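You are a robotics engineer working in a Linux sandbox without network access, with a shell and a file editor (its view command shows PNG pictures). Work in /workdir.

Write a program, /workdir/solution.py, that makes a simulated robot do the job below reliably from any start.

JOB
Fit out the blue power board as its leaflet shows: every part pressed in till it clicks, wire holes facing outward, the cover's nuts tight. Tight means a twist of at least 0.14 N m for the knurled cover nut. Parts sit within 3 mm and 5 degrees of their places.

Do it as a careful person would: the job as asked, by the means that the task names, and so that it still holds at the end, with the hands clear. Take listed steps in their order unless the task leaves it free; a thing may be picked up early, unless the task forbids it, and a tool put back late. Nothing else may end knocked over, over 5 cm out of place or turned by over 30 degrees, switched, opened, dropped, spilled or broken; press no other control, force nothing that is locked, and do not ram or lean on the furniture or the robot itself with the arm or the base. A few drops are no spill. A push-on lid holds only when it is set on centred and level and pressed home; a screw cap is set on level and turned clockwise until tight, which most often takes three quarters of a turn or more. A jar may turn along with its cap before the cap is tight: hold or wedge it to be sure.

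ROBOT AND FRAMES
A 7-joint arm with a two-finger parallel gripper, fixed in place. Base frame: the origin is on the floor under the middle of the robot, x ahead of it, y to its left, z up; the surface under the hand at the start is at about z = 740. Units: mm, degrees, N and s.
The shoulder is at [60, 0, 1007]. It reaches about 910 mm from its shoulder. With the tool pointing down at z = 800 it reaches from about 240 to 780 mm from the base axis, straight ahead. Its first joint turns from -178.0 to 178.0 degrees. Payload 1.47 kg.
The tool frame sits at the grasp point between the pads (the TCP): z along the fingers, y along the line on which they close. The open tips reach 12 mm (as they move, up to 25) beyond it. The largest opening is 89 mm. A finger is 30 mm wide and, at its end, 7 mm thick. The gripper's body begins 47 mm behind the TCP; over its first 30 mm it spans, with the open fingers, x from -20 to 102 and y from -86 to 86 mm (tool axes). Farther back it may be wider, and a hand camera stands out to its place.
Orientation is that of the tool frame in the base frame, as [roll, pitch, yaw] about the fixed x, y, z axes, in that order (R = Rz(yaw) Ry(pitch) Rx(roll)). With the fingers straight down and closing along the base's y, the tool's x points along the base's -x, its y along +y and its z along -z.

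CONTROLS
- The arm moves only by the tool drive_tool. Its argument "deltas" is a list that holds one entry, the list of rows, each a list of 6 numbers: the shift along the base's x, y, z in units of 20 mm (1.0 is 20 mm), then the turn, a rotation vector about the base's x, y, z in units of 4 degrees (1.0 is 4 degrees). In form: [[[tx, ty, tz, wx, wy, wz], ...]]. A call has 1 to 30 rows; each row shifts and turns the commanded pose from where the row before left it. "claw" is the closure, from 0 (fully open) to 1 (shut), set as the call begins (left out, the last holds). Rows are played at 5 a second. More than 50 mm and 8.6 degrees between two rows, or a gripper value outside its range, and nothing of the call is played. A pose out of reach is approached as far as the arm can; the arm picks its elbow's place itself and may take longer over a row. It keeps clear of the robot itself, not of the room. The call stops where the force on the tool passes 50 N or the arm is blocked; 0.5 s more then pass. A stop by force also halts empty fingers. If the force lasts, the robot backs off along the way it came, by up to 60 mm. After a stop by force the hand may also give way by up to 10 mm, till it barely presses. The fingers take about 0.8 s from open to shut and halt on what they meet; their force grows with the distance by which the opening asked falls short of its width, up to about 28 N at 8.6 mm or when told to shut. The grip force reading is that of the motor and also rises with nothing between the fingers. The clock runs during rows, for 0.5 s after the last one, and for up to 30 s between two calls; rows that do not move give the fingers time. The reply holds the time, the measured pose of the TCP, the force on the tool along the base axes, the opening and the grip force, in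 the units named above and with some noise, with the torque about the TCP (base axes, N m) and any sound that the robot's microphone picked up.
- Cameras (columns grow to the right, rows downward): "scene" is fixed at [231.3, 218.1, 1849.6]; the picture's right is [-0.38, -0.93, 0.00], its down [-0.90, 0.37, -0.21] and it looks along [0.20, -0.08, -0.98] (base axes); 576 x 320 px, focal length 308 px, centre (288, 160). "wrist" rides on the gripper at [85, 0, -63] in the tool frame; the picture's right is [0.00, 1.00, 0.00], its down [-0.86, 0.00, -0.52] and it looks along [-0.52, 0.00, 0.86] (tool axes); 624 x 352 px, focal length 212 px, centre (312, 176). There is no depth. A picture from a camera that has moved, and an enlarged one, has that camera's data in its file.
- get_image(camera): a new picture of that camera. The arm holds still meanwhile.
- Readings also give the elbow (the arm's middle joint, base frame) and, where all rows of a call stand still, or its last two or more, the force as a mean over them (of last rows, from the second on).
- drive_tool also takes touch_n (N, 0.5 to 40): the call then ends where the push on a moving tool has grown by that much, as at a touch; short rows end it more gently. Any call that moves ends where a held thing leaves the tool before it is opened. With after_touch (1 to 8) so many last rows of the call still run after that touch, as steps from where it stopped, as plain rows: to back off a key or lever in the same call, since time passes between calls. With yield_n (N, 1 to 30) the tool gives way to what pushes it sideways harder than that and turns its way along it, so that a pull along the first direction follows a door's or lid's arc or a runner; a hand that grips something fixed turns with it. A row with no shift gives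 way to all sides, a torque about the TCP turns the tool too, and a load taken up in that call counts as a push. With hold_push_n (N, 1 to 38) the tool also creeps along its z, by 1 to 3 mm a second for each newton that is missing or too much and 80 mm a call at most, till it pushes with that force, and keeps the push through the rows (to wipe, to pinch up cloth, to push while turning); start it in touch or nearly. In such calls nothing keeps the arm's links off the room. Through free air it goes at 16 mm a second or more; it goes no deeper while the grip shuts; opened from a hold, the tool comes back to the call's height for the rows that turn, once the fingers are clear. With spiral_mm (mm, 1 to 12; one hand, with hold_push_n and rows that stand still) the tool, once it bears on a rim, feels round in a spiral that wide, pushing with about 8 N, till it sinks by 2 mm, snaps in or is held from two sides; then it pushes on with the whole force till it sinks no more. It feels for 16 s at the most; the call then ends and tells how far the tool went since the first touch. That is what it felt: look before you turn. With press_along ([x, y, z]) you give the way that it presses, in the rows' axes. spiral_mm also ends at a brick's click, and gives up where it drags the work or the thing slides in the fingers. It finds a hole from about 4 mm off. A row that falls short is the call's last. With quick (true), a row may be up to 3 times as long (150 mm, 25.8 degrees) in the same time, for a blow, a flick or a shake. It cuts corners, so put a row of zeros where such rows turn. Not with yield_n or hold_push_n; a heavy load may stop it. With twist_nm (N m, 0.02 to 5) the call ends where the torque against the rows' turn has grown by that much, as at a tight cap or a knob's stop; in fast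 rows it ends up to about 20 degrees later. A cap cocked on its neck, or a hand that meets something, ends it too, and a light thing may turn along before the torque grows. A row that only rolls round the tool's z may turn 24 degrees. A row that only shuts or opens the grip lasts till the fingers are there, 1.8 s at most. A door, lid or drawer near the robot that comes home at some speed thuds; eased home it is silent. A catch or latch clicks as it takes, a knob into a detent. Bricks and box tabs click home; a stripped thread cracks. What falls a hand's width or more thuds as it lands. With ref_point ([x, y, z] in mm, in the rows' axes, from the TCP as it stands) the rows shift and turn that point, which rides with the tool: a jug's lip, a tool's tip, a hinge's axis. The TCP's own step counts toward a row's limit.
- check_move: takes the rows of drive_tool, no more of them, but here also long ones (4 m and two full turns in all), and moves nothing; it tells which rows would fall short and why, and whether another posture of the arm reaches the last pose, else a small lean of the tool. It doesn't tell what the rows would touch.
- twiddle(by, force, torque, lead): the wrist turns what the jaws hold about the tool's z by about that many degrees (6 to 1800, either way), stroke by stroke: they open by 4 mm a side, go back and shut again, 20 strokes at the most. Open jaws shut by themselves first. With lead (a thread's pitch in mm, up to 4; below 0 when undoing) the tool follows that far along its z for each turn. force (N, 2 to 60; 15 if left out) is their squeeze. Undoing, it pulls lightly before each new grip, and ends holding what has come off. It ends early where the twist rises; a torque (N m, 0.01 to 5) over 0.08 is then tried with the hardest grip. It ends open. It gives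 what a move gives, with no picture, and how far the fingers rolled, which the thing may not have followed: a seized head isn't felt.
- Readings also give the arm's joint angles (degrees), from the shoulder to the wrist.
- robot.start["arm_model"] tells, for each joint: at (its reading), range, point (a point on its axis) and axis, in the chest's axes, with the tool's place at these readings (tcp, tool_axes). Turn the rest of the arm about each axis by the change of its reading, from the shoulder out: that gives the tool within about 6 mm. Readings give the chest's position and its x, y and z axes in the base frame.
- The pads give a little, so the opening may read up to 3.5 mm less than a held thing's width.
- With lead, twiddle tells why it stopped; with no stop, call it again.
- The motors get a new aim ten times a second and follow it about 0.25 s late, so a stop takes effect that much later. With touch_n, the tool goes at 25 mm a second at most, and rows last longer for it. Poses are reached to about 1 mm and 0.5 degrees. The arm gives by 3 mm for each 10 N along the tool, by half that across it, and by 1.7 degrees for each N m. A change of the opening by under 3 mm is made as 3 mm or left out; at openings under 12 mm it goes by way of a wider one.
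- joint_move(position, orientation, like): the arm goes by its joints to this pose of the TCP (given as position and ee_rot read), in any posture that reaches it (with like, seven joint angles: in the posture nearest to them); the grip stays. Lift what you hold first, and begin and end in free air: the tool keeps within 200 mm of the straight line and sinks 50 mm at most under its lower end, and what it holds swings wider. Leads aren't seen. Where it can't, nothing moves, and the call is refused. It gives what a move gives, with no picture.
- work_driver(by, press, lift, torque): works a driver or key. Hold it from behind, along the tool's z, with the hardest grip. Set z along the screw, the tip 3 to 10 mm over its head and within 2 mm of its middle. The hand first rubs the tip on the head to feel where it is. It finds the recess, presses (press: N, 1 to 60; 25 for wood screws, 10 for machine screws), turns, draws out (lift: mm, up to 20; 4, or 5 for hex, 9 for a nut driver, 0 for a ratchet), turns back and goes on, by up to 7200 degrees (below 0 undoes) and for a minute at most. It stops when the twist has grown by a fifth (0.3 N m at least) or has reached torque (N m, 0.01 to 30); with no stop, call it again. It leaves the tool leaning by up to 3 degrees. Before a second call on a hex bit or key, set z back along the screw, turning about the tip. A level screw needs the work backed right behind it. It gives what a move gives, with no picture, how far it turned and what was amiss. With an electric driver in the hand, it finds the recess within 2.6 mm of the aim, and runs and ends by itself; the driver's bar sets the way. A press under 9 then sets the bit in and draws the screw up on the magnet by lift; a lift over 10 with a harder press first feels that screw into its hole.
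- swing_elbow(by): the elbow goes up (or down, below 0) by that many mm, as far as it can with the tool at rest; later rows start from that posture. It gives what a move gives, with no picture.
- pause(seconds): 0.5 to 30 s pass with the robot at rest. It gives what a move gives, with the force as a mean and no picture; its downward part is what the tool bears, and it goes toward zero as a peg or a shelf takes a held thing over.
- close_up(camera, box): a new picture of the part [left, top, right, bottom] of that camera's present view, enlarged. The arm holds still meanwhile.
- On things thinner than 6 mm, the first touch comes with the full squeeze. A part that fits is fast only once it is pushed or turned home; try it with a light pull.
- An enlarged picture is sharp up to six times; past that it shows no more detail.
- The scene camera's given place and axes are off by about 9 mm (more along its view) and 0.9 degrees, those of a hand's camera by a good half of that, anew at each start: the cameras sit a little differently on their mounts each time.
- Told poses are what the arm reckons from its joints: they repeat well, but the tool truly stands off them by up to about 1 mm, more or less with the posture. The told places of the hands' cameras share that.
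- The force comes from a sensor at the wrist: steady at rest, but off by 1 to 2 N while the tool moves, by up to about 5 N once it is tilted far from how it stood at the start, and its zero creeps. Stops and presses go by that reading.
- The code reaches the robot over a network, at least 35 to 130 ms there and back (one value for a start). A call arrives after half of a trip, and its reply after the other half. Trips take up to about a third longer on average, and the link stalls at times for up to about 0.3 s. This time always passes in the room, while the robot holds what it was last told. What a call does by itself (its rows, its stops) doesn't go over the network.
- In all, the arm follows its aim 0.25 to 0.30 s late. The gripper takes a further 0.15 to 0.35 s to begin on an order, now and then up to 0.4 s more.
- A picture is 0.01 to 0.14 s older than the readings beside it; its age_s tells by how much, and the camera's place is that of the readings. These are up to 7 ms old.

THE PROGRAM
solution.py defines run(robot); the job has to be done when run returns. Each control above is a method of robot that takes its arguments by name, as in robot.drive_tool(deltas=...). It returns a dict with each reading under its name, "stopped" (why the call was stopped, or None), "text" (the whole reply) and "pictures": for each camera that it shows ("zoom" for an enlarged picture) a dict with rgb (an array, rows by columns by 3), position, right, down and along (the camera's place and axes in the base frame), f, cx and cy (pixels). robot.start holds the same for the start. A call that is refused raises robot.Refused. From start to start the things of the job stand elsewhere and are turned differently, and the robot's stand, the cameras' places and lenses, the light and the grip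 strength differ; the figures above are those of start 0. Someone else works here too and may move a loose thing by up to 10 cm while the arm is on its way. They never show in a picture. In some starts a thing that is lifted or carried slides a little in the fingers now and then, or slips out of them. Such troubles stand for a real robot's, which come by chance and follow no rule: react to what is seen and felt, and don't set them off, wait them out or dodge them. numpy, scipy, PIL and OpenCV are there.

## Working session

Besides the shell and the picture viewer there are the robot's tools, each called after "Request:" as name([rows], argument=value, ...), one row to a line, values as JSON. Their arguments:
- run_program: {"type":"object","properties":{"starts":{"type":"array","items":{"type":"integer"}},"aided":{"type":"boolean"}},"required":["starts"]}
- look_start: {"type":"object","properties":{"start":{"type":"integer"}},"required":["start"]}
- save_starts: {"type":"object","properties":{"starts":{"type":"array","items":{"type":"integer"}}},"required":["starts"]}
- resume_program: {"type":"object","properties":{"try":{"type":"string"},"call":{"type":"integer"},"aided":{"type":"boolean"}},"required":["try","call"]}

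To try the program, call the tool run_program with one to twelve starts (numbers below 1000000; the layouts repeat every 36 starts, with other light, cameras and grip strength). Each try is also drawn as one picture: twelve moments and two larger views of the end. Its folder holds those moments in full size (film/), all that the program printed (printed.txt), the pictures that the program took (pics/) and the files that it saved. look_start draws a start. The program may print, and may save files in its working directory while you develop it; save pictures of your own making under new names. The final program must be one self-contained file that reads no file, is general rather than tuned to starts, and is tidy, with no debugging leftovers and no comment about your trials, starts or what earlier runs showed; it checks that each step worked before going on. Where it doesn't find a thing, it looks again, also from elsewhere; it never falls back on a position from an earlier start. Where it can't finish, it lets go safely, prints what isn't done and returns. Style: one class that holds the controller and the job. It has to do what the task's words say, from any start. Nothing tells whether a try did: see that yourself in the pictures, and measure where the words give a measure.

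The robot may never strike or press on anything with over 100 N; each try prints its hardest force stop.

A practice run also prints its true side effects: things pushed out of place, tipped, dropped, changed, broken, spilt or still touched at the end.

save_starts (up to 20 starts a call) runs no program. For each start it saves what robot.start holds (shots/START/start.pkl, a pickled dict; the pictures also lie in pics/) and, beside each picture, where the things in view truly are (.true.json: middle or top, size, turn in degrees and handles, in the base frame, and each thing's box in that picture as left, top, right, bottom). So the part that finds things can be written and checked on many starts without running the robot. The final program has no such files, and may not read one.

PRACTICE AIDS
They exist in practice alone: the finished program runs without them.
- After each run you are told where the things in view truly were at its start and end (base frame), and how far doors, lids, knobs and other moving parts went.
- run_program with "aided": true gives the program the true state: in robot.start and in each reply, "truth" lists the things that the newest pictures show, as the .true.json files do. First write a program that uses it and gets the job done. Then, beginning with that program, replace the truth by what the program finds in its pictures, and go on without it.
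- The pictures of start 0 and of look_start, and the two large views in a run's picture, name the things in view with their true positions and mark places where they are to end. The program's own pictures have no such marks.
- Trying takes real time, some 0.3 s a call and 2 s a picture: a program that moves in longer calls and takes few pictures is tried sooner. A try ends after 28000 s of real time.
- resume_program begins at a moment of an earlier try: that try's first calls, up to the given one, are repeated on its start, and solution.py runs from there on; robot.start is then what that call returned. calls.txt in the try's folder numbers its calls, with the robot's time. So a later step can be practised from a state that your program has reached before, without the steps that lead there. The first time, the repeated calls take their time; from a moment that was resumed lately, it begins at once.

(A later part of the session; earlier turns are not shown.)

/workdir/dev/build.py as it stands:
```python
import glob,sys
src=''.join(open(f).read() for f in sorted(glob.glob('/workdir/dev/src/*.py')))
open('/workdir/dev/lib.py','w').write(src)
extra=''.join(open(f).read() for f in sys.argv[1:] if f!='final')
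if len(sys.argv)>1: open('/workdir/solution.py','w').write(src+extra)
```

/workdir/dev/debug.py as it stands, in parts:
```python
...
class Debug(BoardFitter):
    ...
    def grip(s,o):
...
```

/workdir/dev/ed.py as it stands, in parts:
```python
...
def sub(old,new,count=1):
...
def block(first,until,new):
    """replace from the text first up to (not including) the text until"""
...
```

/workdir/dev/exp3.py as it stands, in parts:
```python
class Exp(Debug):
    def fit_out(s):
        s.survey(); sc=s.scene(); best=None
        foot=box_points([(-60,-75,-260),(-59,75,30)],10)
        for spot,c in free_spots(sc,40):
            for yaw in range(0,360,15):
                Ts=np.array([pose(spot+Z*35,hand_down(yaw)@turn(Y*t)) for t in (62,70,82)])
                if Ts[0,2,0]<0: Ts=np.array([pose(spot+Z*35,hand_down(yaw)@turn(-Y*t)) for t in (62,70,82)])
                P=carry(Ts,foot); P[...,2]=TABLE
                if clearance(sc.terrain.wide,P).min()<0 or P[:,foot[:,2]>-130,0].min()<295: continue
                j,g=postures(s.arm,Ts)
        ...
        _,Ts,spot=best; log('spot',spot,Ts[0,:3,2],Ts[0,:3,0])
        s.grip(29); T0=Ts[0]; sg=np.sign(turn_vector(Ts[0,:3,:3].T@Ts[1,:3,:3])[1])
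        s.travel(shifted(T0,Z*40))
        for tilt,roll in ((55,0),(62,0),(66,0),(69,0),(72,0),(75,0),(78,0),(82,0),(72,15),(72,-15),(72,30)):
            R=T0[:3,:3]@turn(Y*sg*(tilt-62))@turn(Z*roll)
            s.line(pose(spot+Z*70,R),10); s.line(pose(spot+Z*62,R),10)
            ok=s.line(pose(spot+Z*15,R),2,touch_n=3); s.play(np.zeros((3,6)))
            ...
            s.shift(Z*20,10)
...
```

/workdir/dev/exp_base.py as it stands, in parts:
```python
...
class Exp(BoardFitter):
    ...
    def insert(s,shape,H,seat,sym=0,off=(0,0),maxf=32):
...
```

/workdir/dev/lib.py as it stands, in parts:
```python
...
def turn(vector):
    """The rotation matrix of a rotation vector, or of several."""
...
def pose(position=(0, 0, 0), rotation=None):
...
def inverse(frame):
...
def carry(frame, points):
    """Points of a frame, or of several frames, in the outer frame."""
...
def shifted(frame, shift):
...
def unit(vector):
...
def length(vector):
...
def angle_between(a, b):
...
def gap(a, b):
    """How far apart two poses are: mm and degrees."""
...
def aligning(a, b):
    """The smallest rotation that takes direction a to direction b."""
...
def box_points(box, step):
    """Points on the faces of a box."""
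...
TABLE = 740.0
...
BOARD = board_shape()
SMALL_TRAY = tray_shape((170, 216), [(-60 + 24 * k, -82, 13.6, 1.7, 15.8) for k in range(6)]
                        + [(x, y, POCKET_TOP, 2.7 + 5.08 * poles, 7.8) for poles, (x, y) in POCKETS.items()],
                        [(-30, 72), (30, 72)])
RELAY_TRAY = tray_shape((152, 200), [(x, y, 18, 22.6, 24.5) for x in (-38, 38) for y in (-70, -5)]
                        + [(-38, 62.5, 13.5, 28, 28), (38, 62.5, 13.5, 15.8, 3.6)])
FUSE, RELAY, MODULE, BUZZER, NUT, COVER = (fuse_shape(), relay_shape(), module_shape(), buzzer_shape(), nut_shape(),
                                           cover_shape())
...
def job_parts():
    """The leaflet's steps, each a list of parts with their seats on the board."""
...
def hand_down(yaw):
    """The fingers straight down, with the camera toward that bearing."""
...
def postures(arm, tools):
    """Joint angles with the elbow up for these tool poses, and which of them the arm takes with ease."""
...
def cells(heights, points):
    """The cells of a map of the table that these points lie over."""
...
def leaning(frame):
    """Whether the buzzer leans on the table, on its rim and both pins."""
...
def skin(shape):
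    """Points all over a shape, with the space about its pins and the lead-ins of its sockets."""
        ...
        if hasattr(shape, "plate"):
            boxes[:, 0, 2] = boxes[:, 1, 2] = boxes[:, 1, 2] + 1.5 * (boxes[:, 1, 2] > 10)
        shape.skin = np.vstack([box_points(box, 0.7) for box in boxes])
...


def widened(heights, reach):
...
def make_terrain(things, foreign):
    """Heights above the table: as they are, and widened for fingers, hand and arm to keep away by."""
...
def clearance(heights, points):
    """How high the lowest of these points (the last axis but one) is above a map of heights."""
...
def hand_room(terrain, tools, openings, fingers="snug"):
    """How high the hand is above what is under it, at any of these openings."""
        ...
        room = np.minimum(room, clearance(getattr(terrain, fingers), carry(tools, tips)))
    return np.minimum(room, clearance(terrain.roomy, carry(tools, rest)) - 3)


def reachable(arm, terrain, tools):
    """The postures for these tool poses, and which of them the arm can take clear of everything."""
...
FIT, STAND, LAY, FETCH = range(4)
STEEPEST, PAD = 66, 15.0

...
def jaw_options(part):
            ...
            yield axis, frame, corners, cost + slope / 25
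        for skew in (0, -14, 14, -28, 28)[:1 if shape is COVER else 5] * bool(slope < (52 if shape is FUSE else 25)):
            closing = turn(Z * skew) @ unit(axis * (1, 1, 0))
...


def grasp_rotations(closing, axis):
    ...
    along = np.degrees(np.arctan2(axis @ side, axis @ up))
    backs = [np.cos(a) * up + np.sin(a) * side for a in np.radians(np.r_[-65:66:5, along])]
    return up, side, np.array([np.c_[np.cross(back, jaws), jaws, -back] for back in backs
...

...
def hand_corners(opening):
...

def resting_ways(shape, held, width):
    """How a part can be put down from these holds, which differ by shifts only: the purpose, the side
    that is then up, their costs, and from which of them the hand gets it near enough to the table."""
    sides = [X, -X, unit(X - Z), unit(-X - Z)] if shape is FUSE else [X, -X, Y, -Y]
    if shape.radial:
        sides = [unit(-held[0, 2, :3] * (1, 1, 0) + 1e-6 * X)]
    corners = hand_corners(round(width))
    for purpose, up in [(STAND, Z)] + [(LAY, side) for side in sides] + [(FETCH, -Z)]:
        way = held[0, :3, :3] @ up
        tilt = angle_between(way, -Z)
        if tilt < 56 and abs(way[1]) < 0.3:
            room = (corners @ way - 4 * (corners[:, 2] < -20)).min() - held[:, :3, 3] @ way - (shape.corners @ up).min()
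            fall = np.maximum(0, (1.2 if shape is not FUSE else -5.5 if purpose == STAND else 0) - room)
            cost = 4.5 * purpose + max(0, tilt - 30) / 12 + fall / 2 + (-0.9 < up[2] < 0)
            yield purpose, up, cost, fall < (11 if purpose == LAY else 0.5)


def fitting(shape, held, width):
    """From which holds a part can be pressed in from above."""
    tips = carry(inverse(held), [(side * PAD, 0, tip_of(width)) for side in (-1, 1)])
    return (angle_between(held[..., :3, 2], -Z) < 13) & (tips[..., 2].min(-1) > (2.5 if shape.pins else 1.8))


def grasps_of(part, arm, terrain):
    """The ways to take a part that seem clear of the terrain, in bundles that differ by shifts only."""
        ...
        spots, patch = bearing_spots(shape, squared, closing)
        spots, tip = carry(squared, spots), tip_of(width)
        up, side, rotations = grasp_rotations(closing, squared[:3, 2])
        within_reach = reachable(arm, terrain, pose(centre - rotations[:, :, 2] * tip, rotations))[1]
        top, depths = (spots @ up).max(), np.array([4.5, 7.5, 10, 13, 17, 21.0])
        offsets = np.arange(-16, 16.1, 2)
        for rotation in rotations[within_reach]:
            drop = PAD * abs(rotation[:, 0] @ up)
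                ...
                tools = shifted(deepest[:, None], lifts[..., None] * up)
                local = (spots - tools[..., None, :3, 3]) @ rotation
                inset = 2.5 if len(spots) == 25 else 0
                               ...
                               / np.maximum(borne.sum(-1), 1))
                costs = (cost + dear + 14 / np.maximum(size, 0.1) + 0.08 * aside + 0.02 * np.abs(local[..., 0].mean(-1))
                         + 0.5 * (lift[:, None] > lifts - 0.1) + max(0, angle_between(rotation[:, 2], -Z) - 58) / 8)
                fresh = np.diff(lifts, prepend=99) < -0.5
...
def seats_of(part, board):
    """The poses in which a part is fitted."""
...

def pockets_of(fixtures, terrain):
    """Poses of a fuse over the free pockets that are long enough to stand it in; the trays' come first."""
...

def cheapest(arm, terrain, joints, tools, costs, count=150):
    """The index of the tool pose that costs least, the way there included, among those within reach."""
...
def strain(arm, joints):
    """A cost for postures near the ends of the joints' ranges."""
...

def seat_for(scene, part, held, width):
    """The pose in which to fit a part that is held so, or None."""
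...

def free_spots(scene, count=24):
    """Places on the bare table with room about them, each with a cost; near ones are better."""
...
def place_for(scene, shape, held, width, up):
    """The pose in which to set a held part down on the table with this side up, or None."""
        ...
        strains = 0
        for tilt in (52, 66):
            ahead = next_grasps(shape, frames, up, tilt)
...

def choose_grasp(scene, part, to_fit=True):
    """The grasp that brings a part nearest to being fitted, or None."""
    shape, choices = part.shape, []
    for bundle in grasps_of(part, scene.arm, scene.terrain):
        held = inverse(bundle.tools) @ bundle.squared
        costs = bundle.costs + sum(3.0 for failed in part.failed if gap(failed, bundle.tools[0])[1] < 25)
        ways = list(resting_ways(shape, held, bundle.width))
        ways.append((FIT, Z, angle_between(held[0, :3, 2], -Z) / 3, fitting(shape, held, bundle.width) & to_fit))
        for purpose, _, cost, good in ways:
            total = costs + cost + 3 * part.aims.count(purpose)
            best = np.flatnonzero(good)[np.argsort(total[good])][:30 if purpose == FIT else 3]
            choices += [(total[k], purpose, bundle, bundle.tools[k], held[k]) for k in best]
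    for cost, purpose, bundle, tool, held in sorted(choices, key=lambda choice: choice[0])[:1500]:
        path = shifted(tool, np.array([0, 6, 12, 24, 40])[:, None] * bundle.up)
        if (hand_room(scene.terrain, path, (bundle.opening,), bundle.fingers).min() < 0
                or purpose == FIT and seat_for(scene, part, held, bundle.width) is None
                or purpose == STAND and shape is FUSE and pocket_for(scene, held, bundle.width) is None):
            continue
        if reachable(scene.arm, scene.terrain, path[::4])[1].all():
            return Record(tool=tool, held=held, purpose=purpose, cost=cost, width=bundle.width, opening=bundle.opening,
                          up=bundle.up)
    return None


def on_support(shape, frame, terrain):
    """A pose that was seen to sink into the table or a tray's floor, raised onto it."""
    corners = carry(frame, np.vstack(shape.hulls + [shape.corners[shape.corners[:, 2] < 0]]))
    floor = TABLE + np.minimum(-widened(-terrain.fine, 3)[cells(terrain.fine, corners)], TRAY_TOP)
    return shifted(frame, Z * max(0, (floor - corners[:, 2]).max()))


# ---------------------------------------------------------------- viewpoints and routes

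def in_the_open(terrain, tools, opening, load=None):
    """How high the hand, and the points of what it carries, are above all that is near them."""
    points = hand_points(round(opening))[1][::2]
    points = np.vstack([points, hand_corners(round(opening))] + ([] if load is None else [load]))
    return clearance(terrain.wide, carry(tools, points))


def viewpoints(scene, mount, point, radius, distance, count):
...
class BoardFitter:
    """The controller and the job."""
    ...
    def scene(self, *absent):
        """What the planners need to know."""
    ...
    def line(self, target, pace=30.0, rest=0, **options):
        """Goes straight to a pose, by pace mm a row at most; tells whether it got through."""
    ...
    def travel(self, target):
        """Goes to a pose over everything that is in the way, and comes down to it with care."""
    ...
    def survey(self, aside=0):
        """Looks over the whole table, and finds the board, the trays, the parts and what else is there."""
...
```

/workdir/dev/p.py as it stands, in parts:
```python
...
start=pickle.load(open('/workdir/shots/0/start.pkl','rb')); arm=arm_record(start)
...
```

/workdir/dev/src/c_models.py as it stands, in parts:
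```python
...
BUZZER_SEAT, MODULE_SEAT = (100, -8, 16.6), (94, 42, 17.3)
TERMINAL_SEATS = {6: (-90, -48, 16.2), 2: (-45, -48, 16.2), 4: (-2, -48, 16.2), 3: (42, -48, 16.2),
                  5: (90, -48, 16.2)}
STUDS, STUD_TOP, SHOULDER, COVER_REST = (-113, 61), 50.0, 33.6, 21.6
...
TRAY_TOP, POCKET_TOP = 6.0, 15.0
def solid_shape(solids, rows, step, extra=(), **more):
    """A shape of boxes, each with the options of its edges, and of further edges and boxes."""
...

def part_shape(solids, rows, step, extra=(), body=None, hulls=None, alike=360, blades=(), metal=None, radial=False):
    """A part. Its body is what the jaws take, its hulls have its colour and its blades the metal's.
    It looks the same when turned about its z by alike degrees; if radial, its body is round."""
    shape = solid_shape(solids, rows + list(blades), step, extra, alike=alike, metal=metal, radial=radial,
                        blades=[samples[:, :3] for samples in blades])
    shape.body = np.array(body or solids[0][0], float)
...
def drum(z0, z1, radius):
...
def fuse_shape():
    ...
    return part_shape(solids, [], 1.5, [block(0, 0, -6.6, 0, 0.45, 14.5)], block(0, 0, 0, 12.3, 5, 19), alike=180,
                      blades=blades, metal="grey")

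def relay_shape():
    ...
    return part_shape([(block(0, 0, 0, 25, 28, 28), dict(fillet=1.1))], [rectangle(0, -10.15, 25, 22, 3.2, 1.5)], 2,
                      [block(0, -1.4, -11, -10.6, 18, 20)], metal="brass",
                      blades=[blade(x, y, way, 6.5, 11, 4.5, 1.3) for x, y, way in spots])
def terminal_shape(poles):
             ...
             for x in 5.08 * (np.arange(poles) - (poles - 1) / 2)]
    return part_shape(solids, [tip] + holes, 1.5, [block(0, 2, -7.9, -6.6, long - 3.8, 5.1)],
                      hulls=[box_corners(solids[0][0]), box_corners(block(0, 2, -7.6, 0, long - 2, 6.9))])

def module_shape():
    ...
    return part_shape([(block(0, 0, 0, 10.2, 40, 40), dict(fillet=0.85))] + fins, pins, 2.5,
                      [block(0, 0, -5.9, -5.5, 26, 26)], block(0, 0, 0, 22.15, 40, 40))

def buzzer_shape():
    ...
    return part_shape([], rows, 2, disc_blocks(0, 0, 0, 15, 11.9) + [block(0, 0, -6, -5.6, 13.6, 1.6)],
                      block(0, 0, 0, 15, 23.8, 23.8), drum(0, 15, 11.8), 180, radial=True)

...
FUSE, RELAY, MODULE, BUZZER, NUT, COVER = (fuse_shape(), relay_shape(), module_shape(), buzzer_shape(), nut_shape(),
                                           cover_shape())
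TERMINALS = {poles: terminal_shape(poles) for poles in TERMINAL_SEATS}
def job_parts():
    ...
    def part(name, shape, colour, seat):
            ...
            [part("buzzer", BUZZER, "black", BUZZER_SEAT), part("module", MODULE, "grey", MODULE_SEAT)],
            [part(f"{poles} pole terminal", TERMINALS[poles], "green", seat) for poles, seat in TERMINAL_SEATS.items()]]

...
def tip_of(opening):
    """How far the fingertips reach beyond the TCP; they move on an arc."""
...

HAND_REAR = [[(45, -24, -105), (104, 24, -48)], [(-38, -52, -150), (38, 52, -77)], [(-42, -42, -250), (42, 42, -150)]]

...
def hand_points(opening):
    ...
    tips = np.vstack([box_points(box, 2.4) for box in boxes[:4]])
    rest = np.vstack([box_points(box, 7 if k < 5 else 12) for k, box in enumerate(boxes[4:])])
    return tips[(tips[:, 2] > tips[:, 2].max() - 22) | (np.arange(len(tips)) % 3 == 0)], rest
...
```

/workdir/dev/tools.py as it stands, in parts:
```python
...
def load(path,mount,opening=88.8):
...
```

```bash
cd /workdir/dev; export OMP_NUM_THREADS=1 OPENBLAS_NUM_THREADS=1; cat rs.py sim.py; cat > /tmp/d.py <<'P'
import sys; sys.path.insert(0,'/workdir/dev')
from tools import *
def world(path,start):
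    d=pickle.load(open(path,'rb')); st=pickle.load(open(f'/workdir/shots/{start}/start.pkl','rb'))
    s=BoardFitter(Record(start=st)); s.mount,s.foreign=d['mount'],d['foreign'].astype(np.float32)
    for t in s.fixtures+s.parts: t.frame=d['frames'][t.name]
    for p in s.parts: p.fitted=p.name in d['fitted']
    return s
if __name__=='__main__':
  s=world(sorted(glob.glob('/workdir/runs/017_start0/s*.pkl'))[1],0); sc=s.scene(); foot=box_points([(-60,-60,-170),(-59,60,30)],10); out=[]
  for spot,c in free_spots(sc,40):
    for yaw in range(0,360,15):
        Ts=np.array([pose(spot+Z*35,hand_down(yaw)@turn(Y*t)) for t in (62,70,78)])
        if Ts[0,2,0]<0: Ts=np.array([pose(spot+Z*35,hand_down(yaw)@turn(-Y*t)) for t in (62,70,78)])
        P=carry(Ts,foot); P[...,2]=TABLE
        if clearance(sc.terrain.roomy,P).min()<0 or P[:,foot[:,2]>-130,0].min()<280: continue
        j,g=postures(s.arm,Ts); out.append((g.sum(),-strain(s.arm,j).max(),spot,yaw,Ts[0,:3,2],j[2]))
  out.sort(key=lambda o:(-o[0],-o[1])); print(len(out)); [print(o) for o in out[:5]]
P
python3 /tmp/d.py
```

```text
# replay of a recorded survey: rs.py RUN N [FIRST]
from tools import *
import lib
def offline(d,first=None):
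    s=BoardFitter.__new__(BoardFitter); s.arm=arm_record(pickle.load(open('/workdir/shots/0/start.pkl','rb'))); s.joints=np.array([0,0,0,120,0,60,0.])
    s.fixtures=[Record(name=n,shape=sh,colour=None,frame=d.things.get(n)) for n,sh in(("board",BOARD),("small tray",SMALL_TRAY),("relay tray",RELAY_TRAY))]
    s.board=s.fixtures[0]; s.steps=job_parts(); s.parts=[p for st in s.steps for p in st]; s.cast=d.cast; s.foreign=np.zeros((EXTENT/4).astype(int),np.float32)
    for p in s.parts: p.frame=getattr(d,'before',d.things).get(p.name); p.fitted=p.name in getattr(d,'fitted',[])
    if first:
        [add_backdrop(v,s.fixtures) for v in first.views]; s.foreign=strangers(carve(first.views),s.things())
    return s
if __name__=='__main__':
    d=rec(sys.argv[1],int(sys.argv[2])); f=rec(sys.argv[1],int(sys.argv[3])) if len(sys.argv)>3 else None
    s=offline(d,f); b={p.name:p.frame for p in s.parts}; t=time.time(); s.find_parts(d.views,f.views if f else [])
    print(round(time.time()-t),'missing',[p.name for p in s.parts if p.frame is None],'new',[(p.name,carry(p.frame,p.shape.middle).round().tolist()) for p in s.parts if p.frame is not None and p.frame is not b[p.name]])
    if f: cv2.imwrite('/tmp/a.png',(255*mosaic(d.views,lambda v:v.changed,2,748)[0][::-1,::-1,0]).astype(np.uint8))
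from p import *
for k in map(int,sys.argv[1:]):
    F,parts,fo=world(k); out=[]; t=time.time(); J=np.array([0,0,0,120,0,60,0.])
    for p in parts:
        seq=''
        for r in range(6):
            T=make_terrain(F+[q for q in parts if q is not p],fo); sc=Record(arm=arm,terrain=T,fixtures=F,joints=J); p.frame=on_support(p.shape,p.frame,T)
            g=choose_grasp(sc,p,p.shape is not BUZZER or leaning(p.frame))
            if g is None: seq+='!'; break
            seq+='FSLK'[g.purpose]
            if g.purpose==FIT: break
            ways=sorted(resting_ways(p.shape,g.held[None],g.width),key=lambda w:w[2][0]+20*~w[3][0]); purpose,up=ways[0][:2]
            if purpose==STAND and p.shape is FUSE:
                f=pocket_for(sc,g.held,g.width); f=f@pose((0,0,0),turn(Y*33)); f[2,3]=740+11.5+(1.2 if abs(f[2,3]-757)>99 else 0)
            else:
                f=place_for(sc,p.shape,g.held,g.width,up)
                if f is None: seq+='?'; break
                if p.shape is BUZZER and purpose==STAND: f=f@pose((0,0,0),turn(X*29))
                f=shifted(f,Z*(740-carry(f,np.vstack(p.shape.hulls+[p.shape.corners[p.shape.corners[:,2]<0]]))[:,2].min()))
            p.frame=f; p.aims.append(purpose)
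            if abs(up[2]+.7)<.1: p.frame=pose(f[:3,3],aligning(f[:3,:3]@(up*(1,1,0)),Z)@f[:3,:3]); p.frame[2,3]=742.5
        out.append(p.name[:2]+p.name.split()[-1][0]+':'+seq); p.frame=F[0].frame@p.seat
    print(k,round(time.time()-t),' '.join(out),flush=True)
6
(np.int64(2), np.float64(-0.0), array([312., 480., 740.]), 180, array([-0.88,  0.  , -0.47]), array([  41.04,   93.52,    0.04,   30.  ,   53.79,  126.8 , -130.19]))
(np.int64(2), np.float64(-0.7919156017772536), array([436., 248., 740.]), 345, array([ 0.85, -0.23, -0.47]), array([  62.25,   32.61,    0.01,  138.28, -100.67,   76.16,  170.84]))
(np.int64(1), np.float64(-0.38294951366298946), array([ 388., -412.,  740.]), 75, array([ 0.23,  0.85, -0.47]), array([ -71.89,  105.66,    0.06,   30.  ,   57.57,  139.74, -121.48]))
(np.int64(0), np.float64(-1.119819520616288), array([ 364., -452.,  740.]), 105, array([-0.23,  0.85, -0.47]), array([-67.53,  21.71,   0.39, 183.4 , 170.41,  51.14,  -2.68]))
(np.int64(0), np.float64(-4.89047310503557), array([ 364., -452.,  740.]), 90, array([ 0.  ,  0.88, -0.47]), array([-58.13, 129.24,  -1.95,  36.1 , 249.37, 204.5 ,  47.01]))
```

```bash
cd /workdir; export OMP_NUM_THREADS=1 OPENBLAS_NUM_THREADS=1; cat > /tmp/b.py <<'P'
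import sys,re; sys.path.insert(0,'/workdir/dev')
from tools import *
P={p.name:p.shape for st in job_parts() for p in st}; P.update({'board':BOARD,'small tray':SMALL_TRAY,'relay tray':RELAY_TRAY})
pts={k:np.vstack([box_points(b,2) for b in sh.boxes]) for k,sh in P.items()}
for run in ('3','14','27','28'):
    lines=open(f'/workdir/runs/020_start{run}/printed.txt').read().split('\n')
    for i,l in enumerate(lines):
        m=re.search(r'x(\d+) last',l)
        if m and 'touch' in lines[i+1]:
            t=re.search(r'touch (\w+) \[(.*?)\]',lines[i+1]); dz=float(t.group(2).split()[2])
            d=pickle.load(open(glob.glob(f'/workdir/runs/020_start{run}/x{int(m.group(1)):03d}_*.pkl')[0],'rb')); T=d['views'][0]['tool']; tilt=angle_between(T[:3,2],-Z)
            if tilt<40: continue
            T=shifted(T,(-40+dz-1.0*(t.group(1)=='True'))*Z); best=None
            for k,f in d['things'].items():
                q=carry(inverse(T),carry(f,pts[k])); ok=(np.abs(q[:,1])<45)&(q[:,2]<-70)&(q[:,2]>-150)
                if ok.any():
                    j=np.argmax(q[ok,0])
                    if best is None or q[ok][j,0]>best[1][0]: best=(k,q[ok][j])
            if best and best[1][0]>-64: print(run,m.group(1),'HIT' if dz>3 else 'ok ',round(tilt),best[0],best[1].round())
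    # let go positions of terminals in the board frame
    for i,l in enumerate(lines):
        if 'SNAP' in l and 'let go' in lines[i+1]:
            for j in range(i,0,-1):
                m=re.search(r'x(\d+) board',lines[j])
                if m: break
            d=pickle.load(open(glob.glob(f'/workdir/runs/020_start{run}/x{int(m.group(1)):03d}_*.pkl')[0],'rb'))
            if run!='28' and 'pole' in d['part']:
                o=np.array(re.search(r'board \[(.*?)\]',lines[j]).group(1).split(),float)
                print('     ',d['part'],carry(inverse(shifted(d['prior'],o)),np.array(re.search(r'go \[(.*?)\]',lines[i+1]).group(1).split(),float)).round(1))
P
python3 /tmp/b.py
```

```text
3 003 ok  60 board [-52. -44. -70.]
3 061 ok  60 6 pole terminal [-54.  44. -71.]
3 069 ok  60 right nut [-57.  -2. -70.]
3 084 ok  60 6 pole terminal [-59.  -3. -74.]
3 143 ok  60 relay tray [-55.   4. -70.]
3 156 ok  60 relay tray [-59. -19. -76.]
3 173 ok  60 relay tray [-58.  45. -77.]
3 182 ok  60 relay tray [-59.   0. -77.]
3 244 ok  60 small tray [-59.  -1. -70.]
3 265 ok  60 3 pole terminal [-58.   1. -72.]
3 324 ok  60 small tray [-58.   8. -70.]
3 328 ok  60 small tray [-57. -34. -72.]
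3 340 ok  65 4 pole terminal [-50.  25. -74.]
3 344 ok  60 4 pole terminal [-57. -11. -70.]
3 354 ok  60 module [ -62.   14. -135.]
3 397 ok  60 4 pole terminal [-58.  26. -71.]
3 401 ok  60 4 pole terminal [-57.  23. -71.]
3 405 ok  60 4 pole terminal [-53.  26. -70.]
3 409 ok  60 4 pole terminal [-57.  25. -71.]
3 415 ok  60 4 pole terminal [-56.  -9. -70.]
      2 pole terminal [-45.  -50.2  16.4]
      3 pole terminal [ 41.9 -50.4  16.2]
14 068 ok  60 cover [-62.   5. -73.]
14 194 ok  40 module [ 239.    3. -150.]
14 279 ok  40 board [179.  44. -90.]
14 332 ok  60 small tray [-62.  44. -76.]
14 336 ok  60 small tray [-63. -40. -80.]
14 359 ok  60 6 pole terminal [-47.   5. -71.]
14 369 ok  60 6 pole terminal [-55. -41. -70.]
14 403 HIT 60 2 pole terminal [-52. -23. -80.]
14 405 HIT 60 2 pole terminal [-54. -24. -82.]
14 411 HIT 55 module [-51.   5. -75.]
14 413 HIT 55 module [-51.   5. -75.]
14 425 ok  60 relay tray [-50.  14. -70.]
14 443 HIT 55 module [-44.  45. -71.]
14 445 HIT 55 module [-50.   6. -75.]
14 459 ok  60 teal relay [ -44.   45. -114.]
      2 pole terminal [-45.3 -49.5  16.8]
27 007 ok  50 board [-48. -34. -81.]
27 050 ok  60 relay tray [-58.  44. -83.]
27 095 ok  60 board [-64.  -1. -70.]
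27 165 ok  60 4 pole terminal [-51. -17. -71.]
27 182 ok  60 board [-63. -44. -70.]
27 196 ok  60 board [-63.  -7. -86.]
27 202 ok  50 board [-48. -30. -92.]
27 266 ok  60 relay tray [-59. -14. -75.]
27 328 ok  60 board [-61. -42. -71.]
27 461 ok  60 6 pole terminal [-48.   3. -71.]
      5 pole terminal [ 89.9 -50.1  16.7]
28 032 ok  55 board [-64.  38. -70.]
28 190 ok  55 teal relay [-49. -41. -70.]
28 246 ok  60 5 pole terminal [-55.   7. -72.]
28 250 ok  60 5 pole terminal [-59.  44. -70.]
28 319 ok  60 module [-44.  26. -70.]
28 500 ok  60 teal relay [-48. -45. -75.]
28 584 HIT 60 teal relay [-52.   1. -70.]
28 586 HIT 60 teal relay [-51.   1. -72.]
28 874 ok  60 teal relay [-41. -42. -70.]
28 876 HIT 60 teal relay [-50.  -3. -71.]
28 886 HIT 60 teal relay [-52.   8. -70.]
28 892 ok  60 teal relay [-40. -38. -70.]
```

```bash
cd /workdir/dev; python3 - <<'P'
s=open('exp3.py').read()
a=s.index('        s.survey()'); b=s.index('        s.grip(29)')
s=s[:a]+'''        spot=np.array([436.,248,740]); Ts=np.array([pose(spot+Z*35,hand_down(345)@turn(Y*t)) for t in (62,70)])
        if Ts[0,2,0]<0: Ts=np.array([pose(spot+Z*35,hand_down(345)@turn(-Y*t)) for t in (62,70)])
        s.foreign=s.foreign*0+pickle.load(open('/workdir/runs/017_start0/s0302.pkl','rb'))['foreign']
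'''+s[b:]
s=s.replace("s.travel(shifted(T0,Z*40))","s.travel(shifted(T0,Z*90))").replace("((55,0),(62,0),(66,0),(69,0),(72,0),(75,0),(78,0),(82,0),(72,15),(72,-15),(72,30))","((62,0),(65,0),(68,0),(71,0),(74,0),(68,15),(68,-15))")
s=s.replace("spot+Z*70,R),10); s.line(pose(spot+Z*62,R),10)","spot+Z*70,R),10); s.line(pose(spot+Z*55,R),10)")
open('exp3.py','w').write(s)
P
python3 build.py debug.py exp3.py
```

```text
(no output)
```

Request:
run_program(starts=[0])

```text
start 0: the program ran to its end; ended at 80 s after 53 calls; force stops 0; side effects: none; picture: runs/022_start0/film.png
truly, at the start (base frame, mm): blue power board middle [545.0, 53.0, 765.0], turned -89.0 degrees; clear fuse cover middle [665.0, 76.0, 747.0], turned -89.0 degrees; black relay middle [540.0, 404.0, 754.0], turned -136.0 degrees; grey relay middle [345.0, 166.0, 754.0], turned -28.0 degrees; yellow relay middle [668.0, 371.0, 754.0], turned 118.0 degrees; teal relay middle [620.0, 232.0, 761.0], turned 169.0 degrees; purple blade fuse middle [356.0, -325.0, 742.0], turned 132.0 degrees; orange blade fuse middle [452.0, -309.0, 742.0], turned -26.0 degrees; brown blade fuse middle [744.0, -298.0, 742.0], turned -75.0 degrees; red blade fuse middle [595.0, -173.0, 756.0], turned -12.0 degrees; blue blade fuse middle [673.0, -306.0, 742.0], turned 130.0 degrees; yellow blade fuse middle [469.0, -217.0, 749.0], turned -178.0 degrees; finned converter module middle [367.0, 362.0, 754.0], turned -167.0 degrees; round alarm buzzer middle [697.0, -76.0, 751.0], turned -34.0 degrees; six pole terminal middle [798.0, -312.0, 747.0], turned -86.0 degrees; two pole terminal middle [645.0, -138.0, 753.0], turned 113.0 degrees
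truly, at the end (base frame, mm): blue power board middle [545.0, 53.0, 765.0], turned -89.0 degrees; clear fuse cover middle [665.0, 76.0, 747.0], turned -89.0 degrees; black relay middle [540.0, 404.0, 754.0], turned -136.0 degrees; grey relay middle [345.0, 166.0, 754.0], turned -28.0 degrees; yellow relay middle [668.0, 371.0, 754.0], turned 118.0 degrees; teal relay middle [620.0, 232.0, 761.0], turned 169.0 degrees; orange blade fuse middle [452.0, -309.0, 742.0], turned -26.0 degrees; brown blade fuse middle [744.0, -298.0, 742.0], turned -75.0 degrees; red blade fuse middle [595.0, -173.0, 756.0], turned -12.0 degrees; blue blade fuse middle [673.0, -306.0, 742.0], turned 130.0 degrees; yellow blade fuse middle [469.0, -217.0, 749.0], turned -178.0 degrees; finned converter module middle [367.0, 362.0, 754.0], turned -167.0 degrees; round alarm buzzer middle [697.0, -76.0, 751.0], turned -34.0 degrees; six pole terminal middle [798.0, -312.0, 747.0], turned -86.0 degrees; two pole terminal middle [645.0, -138.0, 753.0], turned 113.0 degrees; four pole terminal middle [633.0, -215.0, 753.0], turned 108.0 degrees
14.1 35.9 43.2 141.3 -111.6 85.5 145.7]
[51 78s 71]    free F [-0.1 -0.3 0.3] M [0.03 -0.05 -0.01]
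```

```bash
cd /workdir; grep -v '^ *$' runs/022_start0/printed.txt | cut -c1-220
```

```text
[7 14s 13] tilt 62 roll 0 False tcp z 25.1 tips -0.42 F [-0.1 0.3 0.3] Ft [0.2 -0.2 -0.3] M [-0.07 -0.03 -0.02] [52.4 23.9 2.5 140.3 -101.6 58.6 162.3]
[9 16s 15]    free F [-0.2 0.2 -0.3] M [-0.05 0.02 -0.01]
[14 24s 23] tilt 65 roll 0 False tcp z 24.5 tips -0.25 F [-0 -0 0.3] Ft [0.2 0 -0.1] M [-0.04 -0.03 -0.02] [53.2 25.8 3.3 140.1 -102.1 62.6 164.4]
[16 26s 25]    free F [-0.2 0.2 0.4] M [-0.06 -0.05 -0.02]
[21 34s 31] tilt 68 roll 0 False tcp z 23.6 tips -0.34 F [0.3 0.3 0.6] Ft [0.6 -0.4 0] M [-0.08 -0.11 -0.02] [54 27.7 4.1 139.8 -102.3 66.6 166.6]
[23 37s 33]    free F [-0.3 -0.1 0.2] M [-0.04 -0.03 -0.02]
[28 45s 40] tilt 70.6 roll 0 False tcp z 25.1 tips 2 F [-0.2 -0.1 0.9] Ft [0.8 0.1 -0.5] M [0.01 -0.14 -0.03] [54.5 29.3 4.7 139.3 -102.5 69.9 167.4]
[30 47s 43]    free F [0 0.2 -0.1] M [-0.07 -0.02 -0.01]
[35 54s 50] tilt 74.2 roll 0 False tcp z 30.8 tips 8.89 F [0.1 0.2 0.3] Ft [0.3 -0.2 -0] M [-0.03 -0.02 -0.02] [55.6 30.6 5.2 139 -102.2 74.3 168.9]
[37 57s 52]    free F [0.3 0 0.2] M [-0.03 -0.06 -0.02]
[42 65s 59] tilt 68.03 roll 15 False tcp z 27.8 tips -0.72 F [0 0.2 0.4] Ft [0.3 -0.3 -0.2] M [-0.08 -0.01 -0.02] [11.9 37.5 45.6 141.3 -112.2 87.8 175.1]
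[44 67s 61]    free F [0.1 -0.1 0.2] M [-0.01 -0.06 -0.02]
[49 75s 69] tilt 67.79 roll -15 False tcp z 28 tips -0.53 F [-0.3 0.4 1] Ft [0.8 -0.1 -0.8] M [-0.01 -0.02 0] [14.1 35.9 43.2 141.3 -111.6 85.5 145.7]
[51 78s 71]    free F [-0.1 -0.3 0.3] M [0.03 -0.05 -0.01]
```

```bash
cd /workdir/dev; cp -r src src_020; cat src/d_w_colour.py | sed -n 50,86p; cat > /tmp/e.py <<'P'
import sys; sys.path.insert(0,'/workdir/dev')
from ed import *
# ---- models
sub('''def part_shape(solids, rows, step, extra=(), body=None, hulls=None, alike=360, blades=(), metal=None, radial=False):
    """A part. Its body is what the jaws take, its hulls have its colour and its blades the metal's.
    It looks the same when turned about its z by alike degrees; if radial, its body is round."""
    shape = solid_shape(solids, rows + list(blades), step, extra, alike=alike, metal=metal, radial=radial,
                        blades=[samples[:, :3] for samples in blades])''',
'''def part_shape(solids, rows, step, extra=(), body=None, hulls=None, alike=360, blades=(), metal=None, radial=False,
               stands=True, caught=0.0):
    """A part. Its body is what the jaws take, its hulls have its colour and its blades the metal's.
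    It looks the same when turned about its z by alike degrees; if radial, its body is round.
    Its socket keeps it upright once it is no more than caught above its seat."""
    shape = solid_shape(solids, rows + list(blades), step, extra, alike=alike, metal=metal, radial=radial,
                        stands=stands, caught=caught, blades=[samples[:, :3] for samples in blades])''')
sub('''blades=blades, metal="grey")''','''blades=blades, metal="grey", stands=False, caught=4.6)''')
sub('''[block(0, -1.4, -11, -10.6, 18, 20)], metal="brass",''','''[block(0, -1.4, -11, -10.6, 18, 20)], metal="brass", caught=5.5,''')
sub('''[block(0, 2, -7.9, -6.6, long - 3.8, 5.1)],
''','''[block(0, 2, -7.9, -6.6, long - 3.8, 5.1)], stands=False, caught=3.5,
''')
sub('''block(0, 0, 0, 22.15, 40, 40))''','''block(0, 0, 0, 22.15, 40, 40), caught=3.0)''')
sub('''drum(0, 15, 11.8), 180, radial=True)''','''drum(0, 15, 11.8), 180, radial=True, caught=3.0)''')
sub('''[part(f"{poles} pole terminal", TERMINALS[poles], "green", seat) for poles, seat in TERMINAL_SEATS.items()]]''',
'''[part(f"{poles} pole terminal", TERMINALS[poles], "green", socket - 2 * Y)
             for poles, socket in TERMINAL_SOCKETS.items()]]''')
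s=open('/workdir/dev/src/c_models.py').read().replace('TERMINAL_SEATS','TERMINAL_SOCKETS').replace("3: (42, -48, 16.2),\n                  5:","3: (42, -48, 16.2),\n                    5:"); open('/workdir/dev/src/c_models.py','w').write(s)
sub('''HAND_REAR = [[(45, -24, -105), (104, 24, -48)], [(-38, -52, -150), (38, 52, -77)], [(-42, -42, -250), (42, 42, -150)]]''',
'''HAND_REAR = [[(45, -24, -105), (104, 24, -48)], [(-42, -52, -150), (38, 52, -77)], [(-54.5, -28, -135), (-42, 28, -78)],
             [(-46, -46, -250), (46, 46, -150)]]''')
sub("7 if k < 5 else 12","7 if k < 8 else 12")
# ---- planning
sub("+ 1.5 * (boxes[:, 1, 2] > 10)","+ 0.7 * (boxes[:, 1, 2] > 10)")
sub("clearance(terrain.roomy, carry(tools, rest)) - 3)","clearance(terrain.roomy, carry(tools, rest)) - 2.5)")
sub("STEEPEST, PAD = 66, 15.0","STEEPEST, PAD = 67.5, 15.0")
sub("np.radians(np.r_[-65:66:5, along])]","np.radians(np.r_[-67, -60:61:7.5, 67, -64, 64, along])]")
sub("bool(slope < (52 if shape is FUSE else 25))","bool(slope < 25)")
block("def resting_ways(","def grasps_of(",'''def resting_ways(shape, held, width):
    """How a part can be put down from these holds, which differ by shifts only: the purpose, the side
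    that is then up, their costs, and from which of them the hand gets it near enough to the table."""
    sides = [X, -X, unit(X - Z), unit(-X - Z)] if shape is FUSE else [X, -X, Y, -Y]
    if shape.radial:
        sides = [unit(-held[0, 2, :3] * (1, 1, 0) + 1e-6 * X)]
    corners = hand_corners(round(width))
    for purpose, up in [(STAND, Z)] * shape.stands + [(LAY, side) for side in sides] + [(FETCH, -Z)]:
        way = held[0, :3, :3] @ up
        tilt = angle_between(way, -Z)
        if tilt < STEEPEST + 2 and abs(way[1]) < 0.3:
            room = (corners @ way - 2.5 * (corners[:, 2] < -20)).min() - held[:, :3, 3] @ way - (shape.corners @ up).min()
            fall = np.maximum(0, 1.2 * (purpose == STAND) - room)
            cost = 4.5 * purpose + max(0, tilt - 30) / 12 + fall / 2 + (-0.9 < up[2] < 0)
            yield purpose, up, cost, fall < (11 if purpose == LAY else 0.5)


def upright(shape, held):
    """Whether a hold lets the hand stand steeply enough to fit the part from above."""
    return angle_between(held[:3, 2], -Z) < (36 if shape.pins else 13) and abs(held[1, 2]) < 0.23


''')
sub("offsets = np.arange(-16, 16.1, 2)","offsets = np.arange(-16, 16.1, 1 if shape is FUSE else 2)")
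sub('''        spots, tip = carry(squared, spots), tip_of(width)
''','''        spots, tip = carry(squared, spots), tip_of(width)
        sunk = max(0, np.ptp(reach) - width) ** 0.5 * abs(closing @ part.frame[:3, :3] @ squared[2, :3]) ** 0.5 * 0
''') if 0 else None
sub('''        top, depths = (spots @ up).max(), np.array([4.5, 7.5, 10, 13, 17, 21.0])
''','''        top, depths = (spots @ up).max(), np.array([4.5, 7.5, 10, 13, 17, 21.0])
        sag = width / 2 * abs(part.frame[:3, :3] @ (closing @ squared[:3, :3]) @ up)
''')
sub('''local = (spots - tools[..., None, :3, 3]) @ rotation''','''local = (spots - up * sag - tools[..., None, :3, 3]) @ rotation''')
sub('''                costs = (cost + dear + 14 / np.maximum(size, 0.1) + 0.08 * aside + 0.02 * np.abs(local[..., 0].mean(-1))
                         + 0.5 * (lift[:, None] > lifts - 0.1) + max(0, angle_between(rotation[:, 2], -Z) - 58) / 8)''',
'''                costs = (cost + dear + 14 / np.maximum(size, 0.1) + 3 * np.maximum(0, 4.4 - size) + 0.08 * aside
                         + 0.02 * np.abs(local[..., 0].mean(-1)) + 0.5 * (lift[:, None] > lifts - 0.1)
                         + max(0, angle_between(rotation[:, 2], -Z) - 58) / 16)''')
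block("def pockets_of(","def cheapest(","")
block("def seat_for(","def free_spots(",'''def fitting_costs(scene, part, held, width):
    """For each way that a part may sit (rows) and each of these holds: a cost, which grows with how far
    the hand keeps the part from its seat, and is infinite where the socket wouldn't catch it."""
    shape, tools = part.shape, seats_of(part, scene.fixtures[0])[:, None] @ inverse(held)
    short = -hand_room(scene.terrain, tools, (width, width + 5))
    costs = 1.0 * (hand_room(scene.terrain, shifted(tools, Z * shape.caught), (width + 6,), "roomy") < 0)
    tilt = angle_between(held[:, :3, 2], -Z)
    if shape.pins:
        return np.where(short < shape.caught, costs + tilt / 14 + 0.5 * np.maximum(0, short + 1), np.inf)
    tips = carry(inverse(held), [(side * PAD, 0, tip_of(width)) for side in (-1, 1)])
    return np.where((short < 6) & (tips[..., 2].min(-1) > 1.8), costs + tilt / 3, np.inf)


def seat_for(scene, part, held, width):
    """The pose in which to fit a part that is held so, or None."""
    if not upright(part.shape, held):
        return None
    frames, costs = seats_of(part, scene.fixtures[0]), fitting_costs(scene, part, held[None], width)[:, 0]
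    good = np.isfinite(costs)
    best = cheapest(scene.arm, scene.terrain, scene.joints, shifted(frames[good], Z * 6) @ inverse(held), costs[good])
    return None if best is None else frames[good][best]


''')
sub("for tilt in (52, 66):","for tilt in (57, 66.5):")
block("def choose_grasp(","# ---------------------------------------------------------------- viewpoints",'''def choose_grasp(scene, part, to_fit=True):
    """The grasp that brings a part nearest to being fitted, or None."""
    shape, choices = part.shape, []
    for bundle in grasps_of(part, scene.arm, scene.terrain):
        held = inverse(bundle.tools) @ bundle.squared
        risks = bundle.costs + sum(3.0 for failed in part.failed if gap(failed, bundle.tools[0])[1] < 25)
        ways = list(resting_ways(shape, held, bundle.width))
        if to_fit and upright(shape, held[0]):
            cost = fitting_costs(scene, part, held, bundle.width).min(0)
            ways.append((FIT, Z, cost, np.isfinite(cost)))
        for purpose, _, cost, good in ways:
            total = risks + cost + 2 * part.aims.count(purpose)
            best = np.flatnonzero(good)[np.argsort(total[good])][:3]
            choices += [(total[k], purpose, bundle, bundle.tools[k], held[k], risks[k]) for k in best]
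    for cost, purpose, bundle, tool, held, risk in sorted(choices, key=lambda choice: choice[0])[:600]:
        path = shifted(tool, np.array([0, 6, 12, 24, 40])[:, None] * bundle.up)
        if (hand_room(scene.terrain, path, (bundle.opening,), bundle.fingers).min() > 0
                and reachable(scene.arm, scene.terrain, path[::4])[1].all()
                and (purpose != FIT or seat_for(scene, part, held, bundle.width) is not None)):
            return Record(tool=tool, held=held, purpose=purpose, cost=cost, risk=risk, width=bundle.width,
                          opening=bundle.opening, up=bundle.up)
    return None


def choose_drag(scene, part, least):
    """How to draw a part by its top to where it has at least so much more room about it: the pose
    in which the shut fingers bear on it, and the way; or None."""
    shape, terrain = part.shape, scene.terrain
    points = carry(part.frame, skin(shape)[::len(skin(shape)) // 300])
    middle = carry(part.frame, shape.body.mean(0))
    top = np.r_[middle[:2], points[length(points[:, :2] - middle[:2]) < 4, 2].max(initial=middle[2])]
    walls = -widened(-terrain.fine, 1)
    room = np.minimum(ndimage.distance_transform_edt(terrain.snug - walls < 2), shape.radius + 14)
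    spans, drags = np.arange(0, 130, 4.0), []
    for way in turn(Z * np.arange(0, 360, 15)[:, None])[:, :, 0]:
        above = clearance(walls, points + spans[:, None, None] * way)
        ends = middle + spans[:, None] * way
        inland = terrain.inland[cells(terrain.inland, ends)]
        free = np.logical_and.accumulate((above > min(0, above[0]) - 1) & (inland >= min(inland[0], 45)))
        worth = room[cells(room, ends)] - spans / 16 - np.maximum(0, length(ends[:, :2]) - 740) / 4
        best = 3 + np.argmax(np.where(free, worth, -np.inf)[3:])
        if free[best] and worth[best] > worth[0] + least:
            drags.append((worth[best], way * min(spans[best], 32)))
    tilts = np.repeat([0, 22, 40, 55], 18)
    rotations = np.array([hand_down(20 * k) @ turn(Y * -tilt) for k, tilt in enumerate(tilts)])
    tools = pose(top - rotations[:, :, 2] * tip_of(0) + rotations[:, :, 0] * 15.7 * (tilts > 0)[:, None], rotations)
    for _, way in sorted(drags, key=lambda drag: -drag[0]):
        path = shifted(tools[:, None], np.linspace(0, 1, 6)[:, None] * way)
        good = hand_room(terrain, path, (0,)).min(1) > 0.5
        good[good] = reachable(scene.arm, terrain, path[good, -1])[1] if good.any() else []
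        best = cheapest(scene.arm, terrain, scene.joints, tools[good], np.abs(tilts[good] - 22) / 15)
        if best is not None:
            return Record(tool=tools[good][best], way=way)
    return None


def on_support(shape, frame, terrain):
    """A pose that was seen to sink into the table or a tray's floor, or to float just over it, put onto it."""
    corners = carry(frame, np.vstack(shape.hulls + [shape.corners[shape.corners[:, 2] < 0]]))
    floor = TABLE + np.minimum(-widened(-terrain.fine, 3)[cells(terrain.fine, corners)], TRAY_TOP)
    sunk = (floor - corners[:, 2]).max()
    return shifted(frame, Z * sunk * (sunk > -1.2))


''')
P
python3 /tmp/e.py; grep -n "def hand_down" -A3 src/f_arm.py; cat p.py
```

```text
def open_mask(view):
    """Where the view isn't blocked by the hand."""
    if not hasattr(view, "open"):
        mask = np.ones(view.rgb.shape[:2], np.uint8)
        for box in hand_boxes(round(view.opening, 1)):
            paint(mask, view, carry(view.tool, box_points(box + [[-1], [1]], 6)), 0)
        view.open = mask > 0
    return view.open


def tone_of(colour):
    """A number for each colour that shows against the others; all greys are one."""
    return list(PALETTE).index("black" if colour in ("grey", None) else colour) + 1


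def add_backdrop(view, things):
    """Marks the known things in a view: where they show, which edges are theirs, and what they hide."""
    view.likeness, view.screens = {}, []
    view.backdrop[:], view.explained[:] = 0, 0
    for thing in things:
        shape, frame = thing.shape, thing.frame
        middle, depth = project(view, frame[:3, 3])
        if (np.abs(middle - view.centre) > view.size / 2 + view.f / depth * np.abs(shape.boxes).max() * 1.5).any():
            continue
        view.screens.append((frame, shape.boxes))
        for k, box in enumerate(shape.boxes):
            paint(view.backdrop, view, carry(frame, box_corners(box + [[-0.7], [0.7]])),
                  tone_of(shape.colours.get(k) if shape is BOARD else thing.colour))
        index, points, _ = seen_edges(shape, carry(inverse(frame), view.camera[:3, 3]))
        half = shape.tangent[index] * shape.span[index, None] / 2
        pixels, depths = project(view, carry(frame, np.stack([points - half, points + half], 1).reshape(-1, 3)))
        lines = np.round(pixels).astype(np.int32).reshape(-1, 2, 2)[(depths.reshape(-1, 2) > 20).all(1)]
        cv2.polylines(view.explained, list(lines), False, 1, int(round(min(12, 1 + 1.4 * view.f / depth))))
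    return view


def likeness(view, colour):
6:def hand_down(yaw):
7-    """The fingers straight down, with the camera toward that bearing."""
8-    return turn(Z * yaw) @ DOWN
9-
from tools import *
start=pickle.load(open('/workdir/shots/0/start.pkl','rb')); arm=arm_record(start)
def world(k):
    w=pickle.load(open(f'/workdir/dev/w{k}.pkl','rb')); steps=job_parts(); parts=[p for s in steps for p in s]
    F=[Record(shape=sh,frame=f,colour=None) for sh,f in zip((BOARD,SMALL_TRAY,RELAY_TRAY),w['F'])]
    for p in parts: p.frame=w['parts'].get(p.name,w['cover'])
    return F,parts,strangers(w['H'],F+parts)
if __name__=='__main__':
  for k in map(int,sys.argv[1:]):
    F,parts,fo=world(k); out=[]; t=time.time()
    for i,p in enumerate(parts):
        T=make_terrain(F+[q for q in parts if q is not p],fo); sc=Record(arm=arm,terrain=T,fixtures=F,joints=np.array([0,0,0,120,0,60,0.]))
        p.frame=on_support(p.shape,p.frame,T); V=viewpoints(sc,MOUNT,carry(p.frame,p.shape.middle),p.shape.radius,190,3) if p.colour else None
        if V is not None:
            E=[unit(carry(v,MOUNT[:3,3])-p.frame[:3,3]) for v in V]; m=min([angle_between(E[a],E[a-1]) for a in range(len(E))],default=0)
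            if m<35: out.append('VIEW%d'%m)
        g=choose_grasp(sc,p); out.append(p.name[:2]+p.name.split()[-1][0]+':'+('NONE%s'%p.frame[:3,3].round().tolist() if g is None else 'FSLK'[g.purpose]+'%.1f'%(g.cost-4.5*g.purpose)))
        p.frame=F[0].frame@p.seat
    print(k,round(time.time()-t),' '.join(out),flush=True)
```

```bash
cd /workdir/dev; export OMP_NUM_THREADS=1 OPENBLAS_NUM_THREADS=1; cat > /tmp/e.py <<'P'
import sys; sys.path.insert(0,'/workdir/dev')
from ed import *
sub("turn(Y * -tilt) for k, tilt","turn(Y * tilt) for k, tilt")
P
python3 /tmp/e.py; python3 build.py; cat > sim.py <<'P'
from p import *
for k in map(int,sys.argv[1:]):
    F,parts,fo=world(k); out=[]; t=time.time(); J=np.array([0,0,0,120,0,60,0.])
    for p in parts:
        seq=''
        for r in range(6):
            T=make_terrain(F+[q for q in parts if q is not p],fo); sc=Record(arm=arm,terrain=T,fixtures=F,joints=J); p.frame=on_support(p.shape,p.frame,T)
            g=choose_grasp(sc,p,p.shape is not BUZZER or leaning(p.frame))
            if g is None or g.risk>6.5:
                d=choose_drag(sc,p,3)
                if d:
                    seq+='D'; p.frame=shifted(p.frame,d.way); 
                    if p.shape is FUSE: up=p.frame[2,:3]; p.frame=pose(p.frame[:3,3],aligning(p.frame[:3,0]*np.sign(up[0]),Z)@p.frame[:3,:3]); p.frame[2,3]=740
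                    continue
            if g is None: seq+='!'; break
            seq+='FSLK'[g.purpose]+('?' if g.risk>6.5 else '')
            if g.purpose==FIT:
                st=seat_for(sc,p,g.held,g.width); seq+='%d/%.0f'%(angle_between(g.held[:3,2],-Z),max(0,-hand_room(T,st@inverse(g.held),(g.width,))))
                if p.shape is FUSE: c=carry(inverse(g.held),(-15.7,0,tip_of(19))); seq+='z%.0f'%c[2]
                break
            ways=sorted(resting_ways(p.shape,g.held[None],g.width),key=lambda w:w[2][0]+20*~w[3][0]); purpose,up=ways[0][:2]
            f=place_for(sc,p.shape,g.held,g.width,up)
            if f is None: seq+='#'; break
            if p.shape is BUZZER and purpose==STAND: f=f@pose((0,0,0),turn(X*29))
            if p.shape is FUSE: f=pose(f[:3,3],aligning(f[:3,:3]@unit(np.array([np.sign(up[0]),0,.04])),Z)@f[:3,:3])
            f=shifted(f,Z*(740-carry(f,np.vstack(p.shape.hulls+[p.shape.corners[p.shape.corners[:,2]<0]]))[:,2].min()))
            p.frame=f; p.aims.append(purpose)
        out.append(p.name[:2]+p.name.split()[-1][0]+':'+seq); p.frame=F[0].frame@p.seat
    print(k,round(time.time()-t),' '.join(out),flush=True)
P
ls w*.pkl; (python3 sim.py 3 14 > /tmp/s1 2>&1 & python3 sim.py 27 28 > /tmp/s2 2>&1; wait); cat /tmp/s1 /tmp/s2
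```

```text
w0.pkl
w11.pkl
w12.pkl
w14.pkl
w20.pkl
w24.pkl
w27.pkl
w28.pkl
w3.pkl
w31.pkl
w4.pkl
w5.pkl
3 144 puf:F5/0z5 orf:LLF?20/4z8 brf:LF?23/4z9 ref:LLF?20/4z8 blf:LLF?20/4z8 yef:F22/0z6 coc:F0/0 len:F0/0 rin:F0/0 blr:F23/0 grr:LF29/0 yer:LF29/0 ter:F30/0 bub:LSF0/0 mom:F1/0 6 t:LF?22/0 2 t:F28/0 4 t:LF22/0 3 t:F25/2 5 t:F28/2
14 176 puf:LF27/2z5 orf:LLLLLL brf:LLLLLL ref:DLLLLL blf:LLLLLL yef:LF?23/0z7 coc:F0/0 len:F0/0 rin:F0/0 blr:SF0/0 grr:SF0/0 yer:SF0/0 ter:LSF0/0 bub:SF0/0 mom:SF0/0 6 t:F18/0 2 t:LF29/0 4 t:DF16/0 3 t:LF?25/0 5 t:LF22/0
27 153 puf:D! orf:DLF?23/4z9 brf:LLF?23/4z9 ref:LLF?23/4z9 blf:LF?23/4z9 yef:F15/0z6 coc:F0/0 len:KLLLS?F0/0 rin:F0/0 blr:F23/0 grr:F23/0 yer:LF29/0 ter:F30/0 bub:SF0/0 mom:F0/0 6 t:LF?22/0 2 t:F?29/0 4 t:F25/0 3 t:F25/0 5 t:LF25/0
28 118 puf:LF20/0z6 orf:LF?23/4z9 brf:DL?F20/4z8 ref:LF20/4z8 blf:DLF20/4z8 yef:F23/1z5 coc:F0/0 len:F0/0 rin:F0/0 blr:F31/0 grr:F0/0 yer:F30/0 ter:F30/0 bub:SF0/0 mom:F0/0 6 t:LF?22/0 2 t:LF22/0 4 t:LF29/0 3 t:LF29/2 5 t:LF?22/0
```

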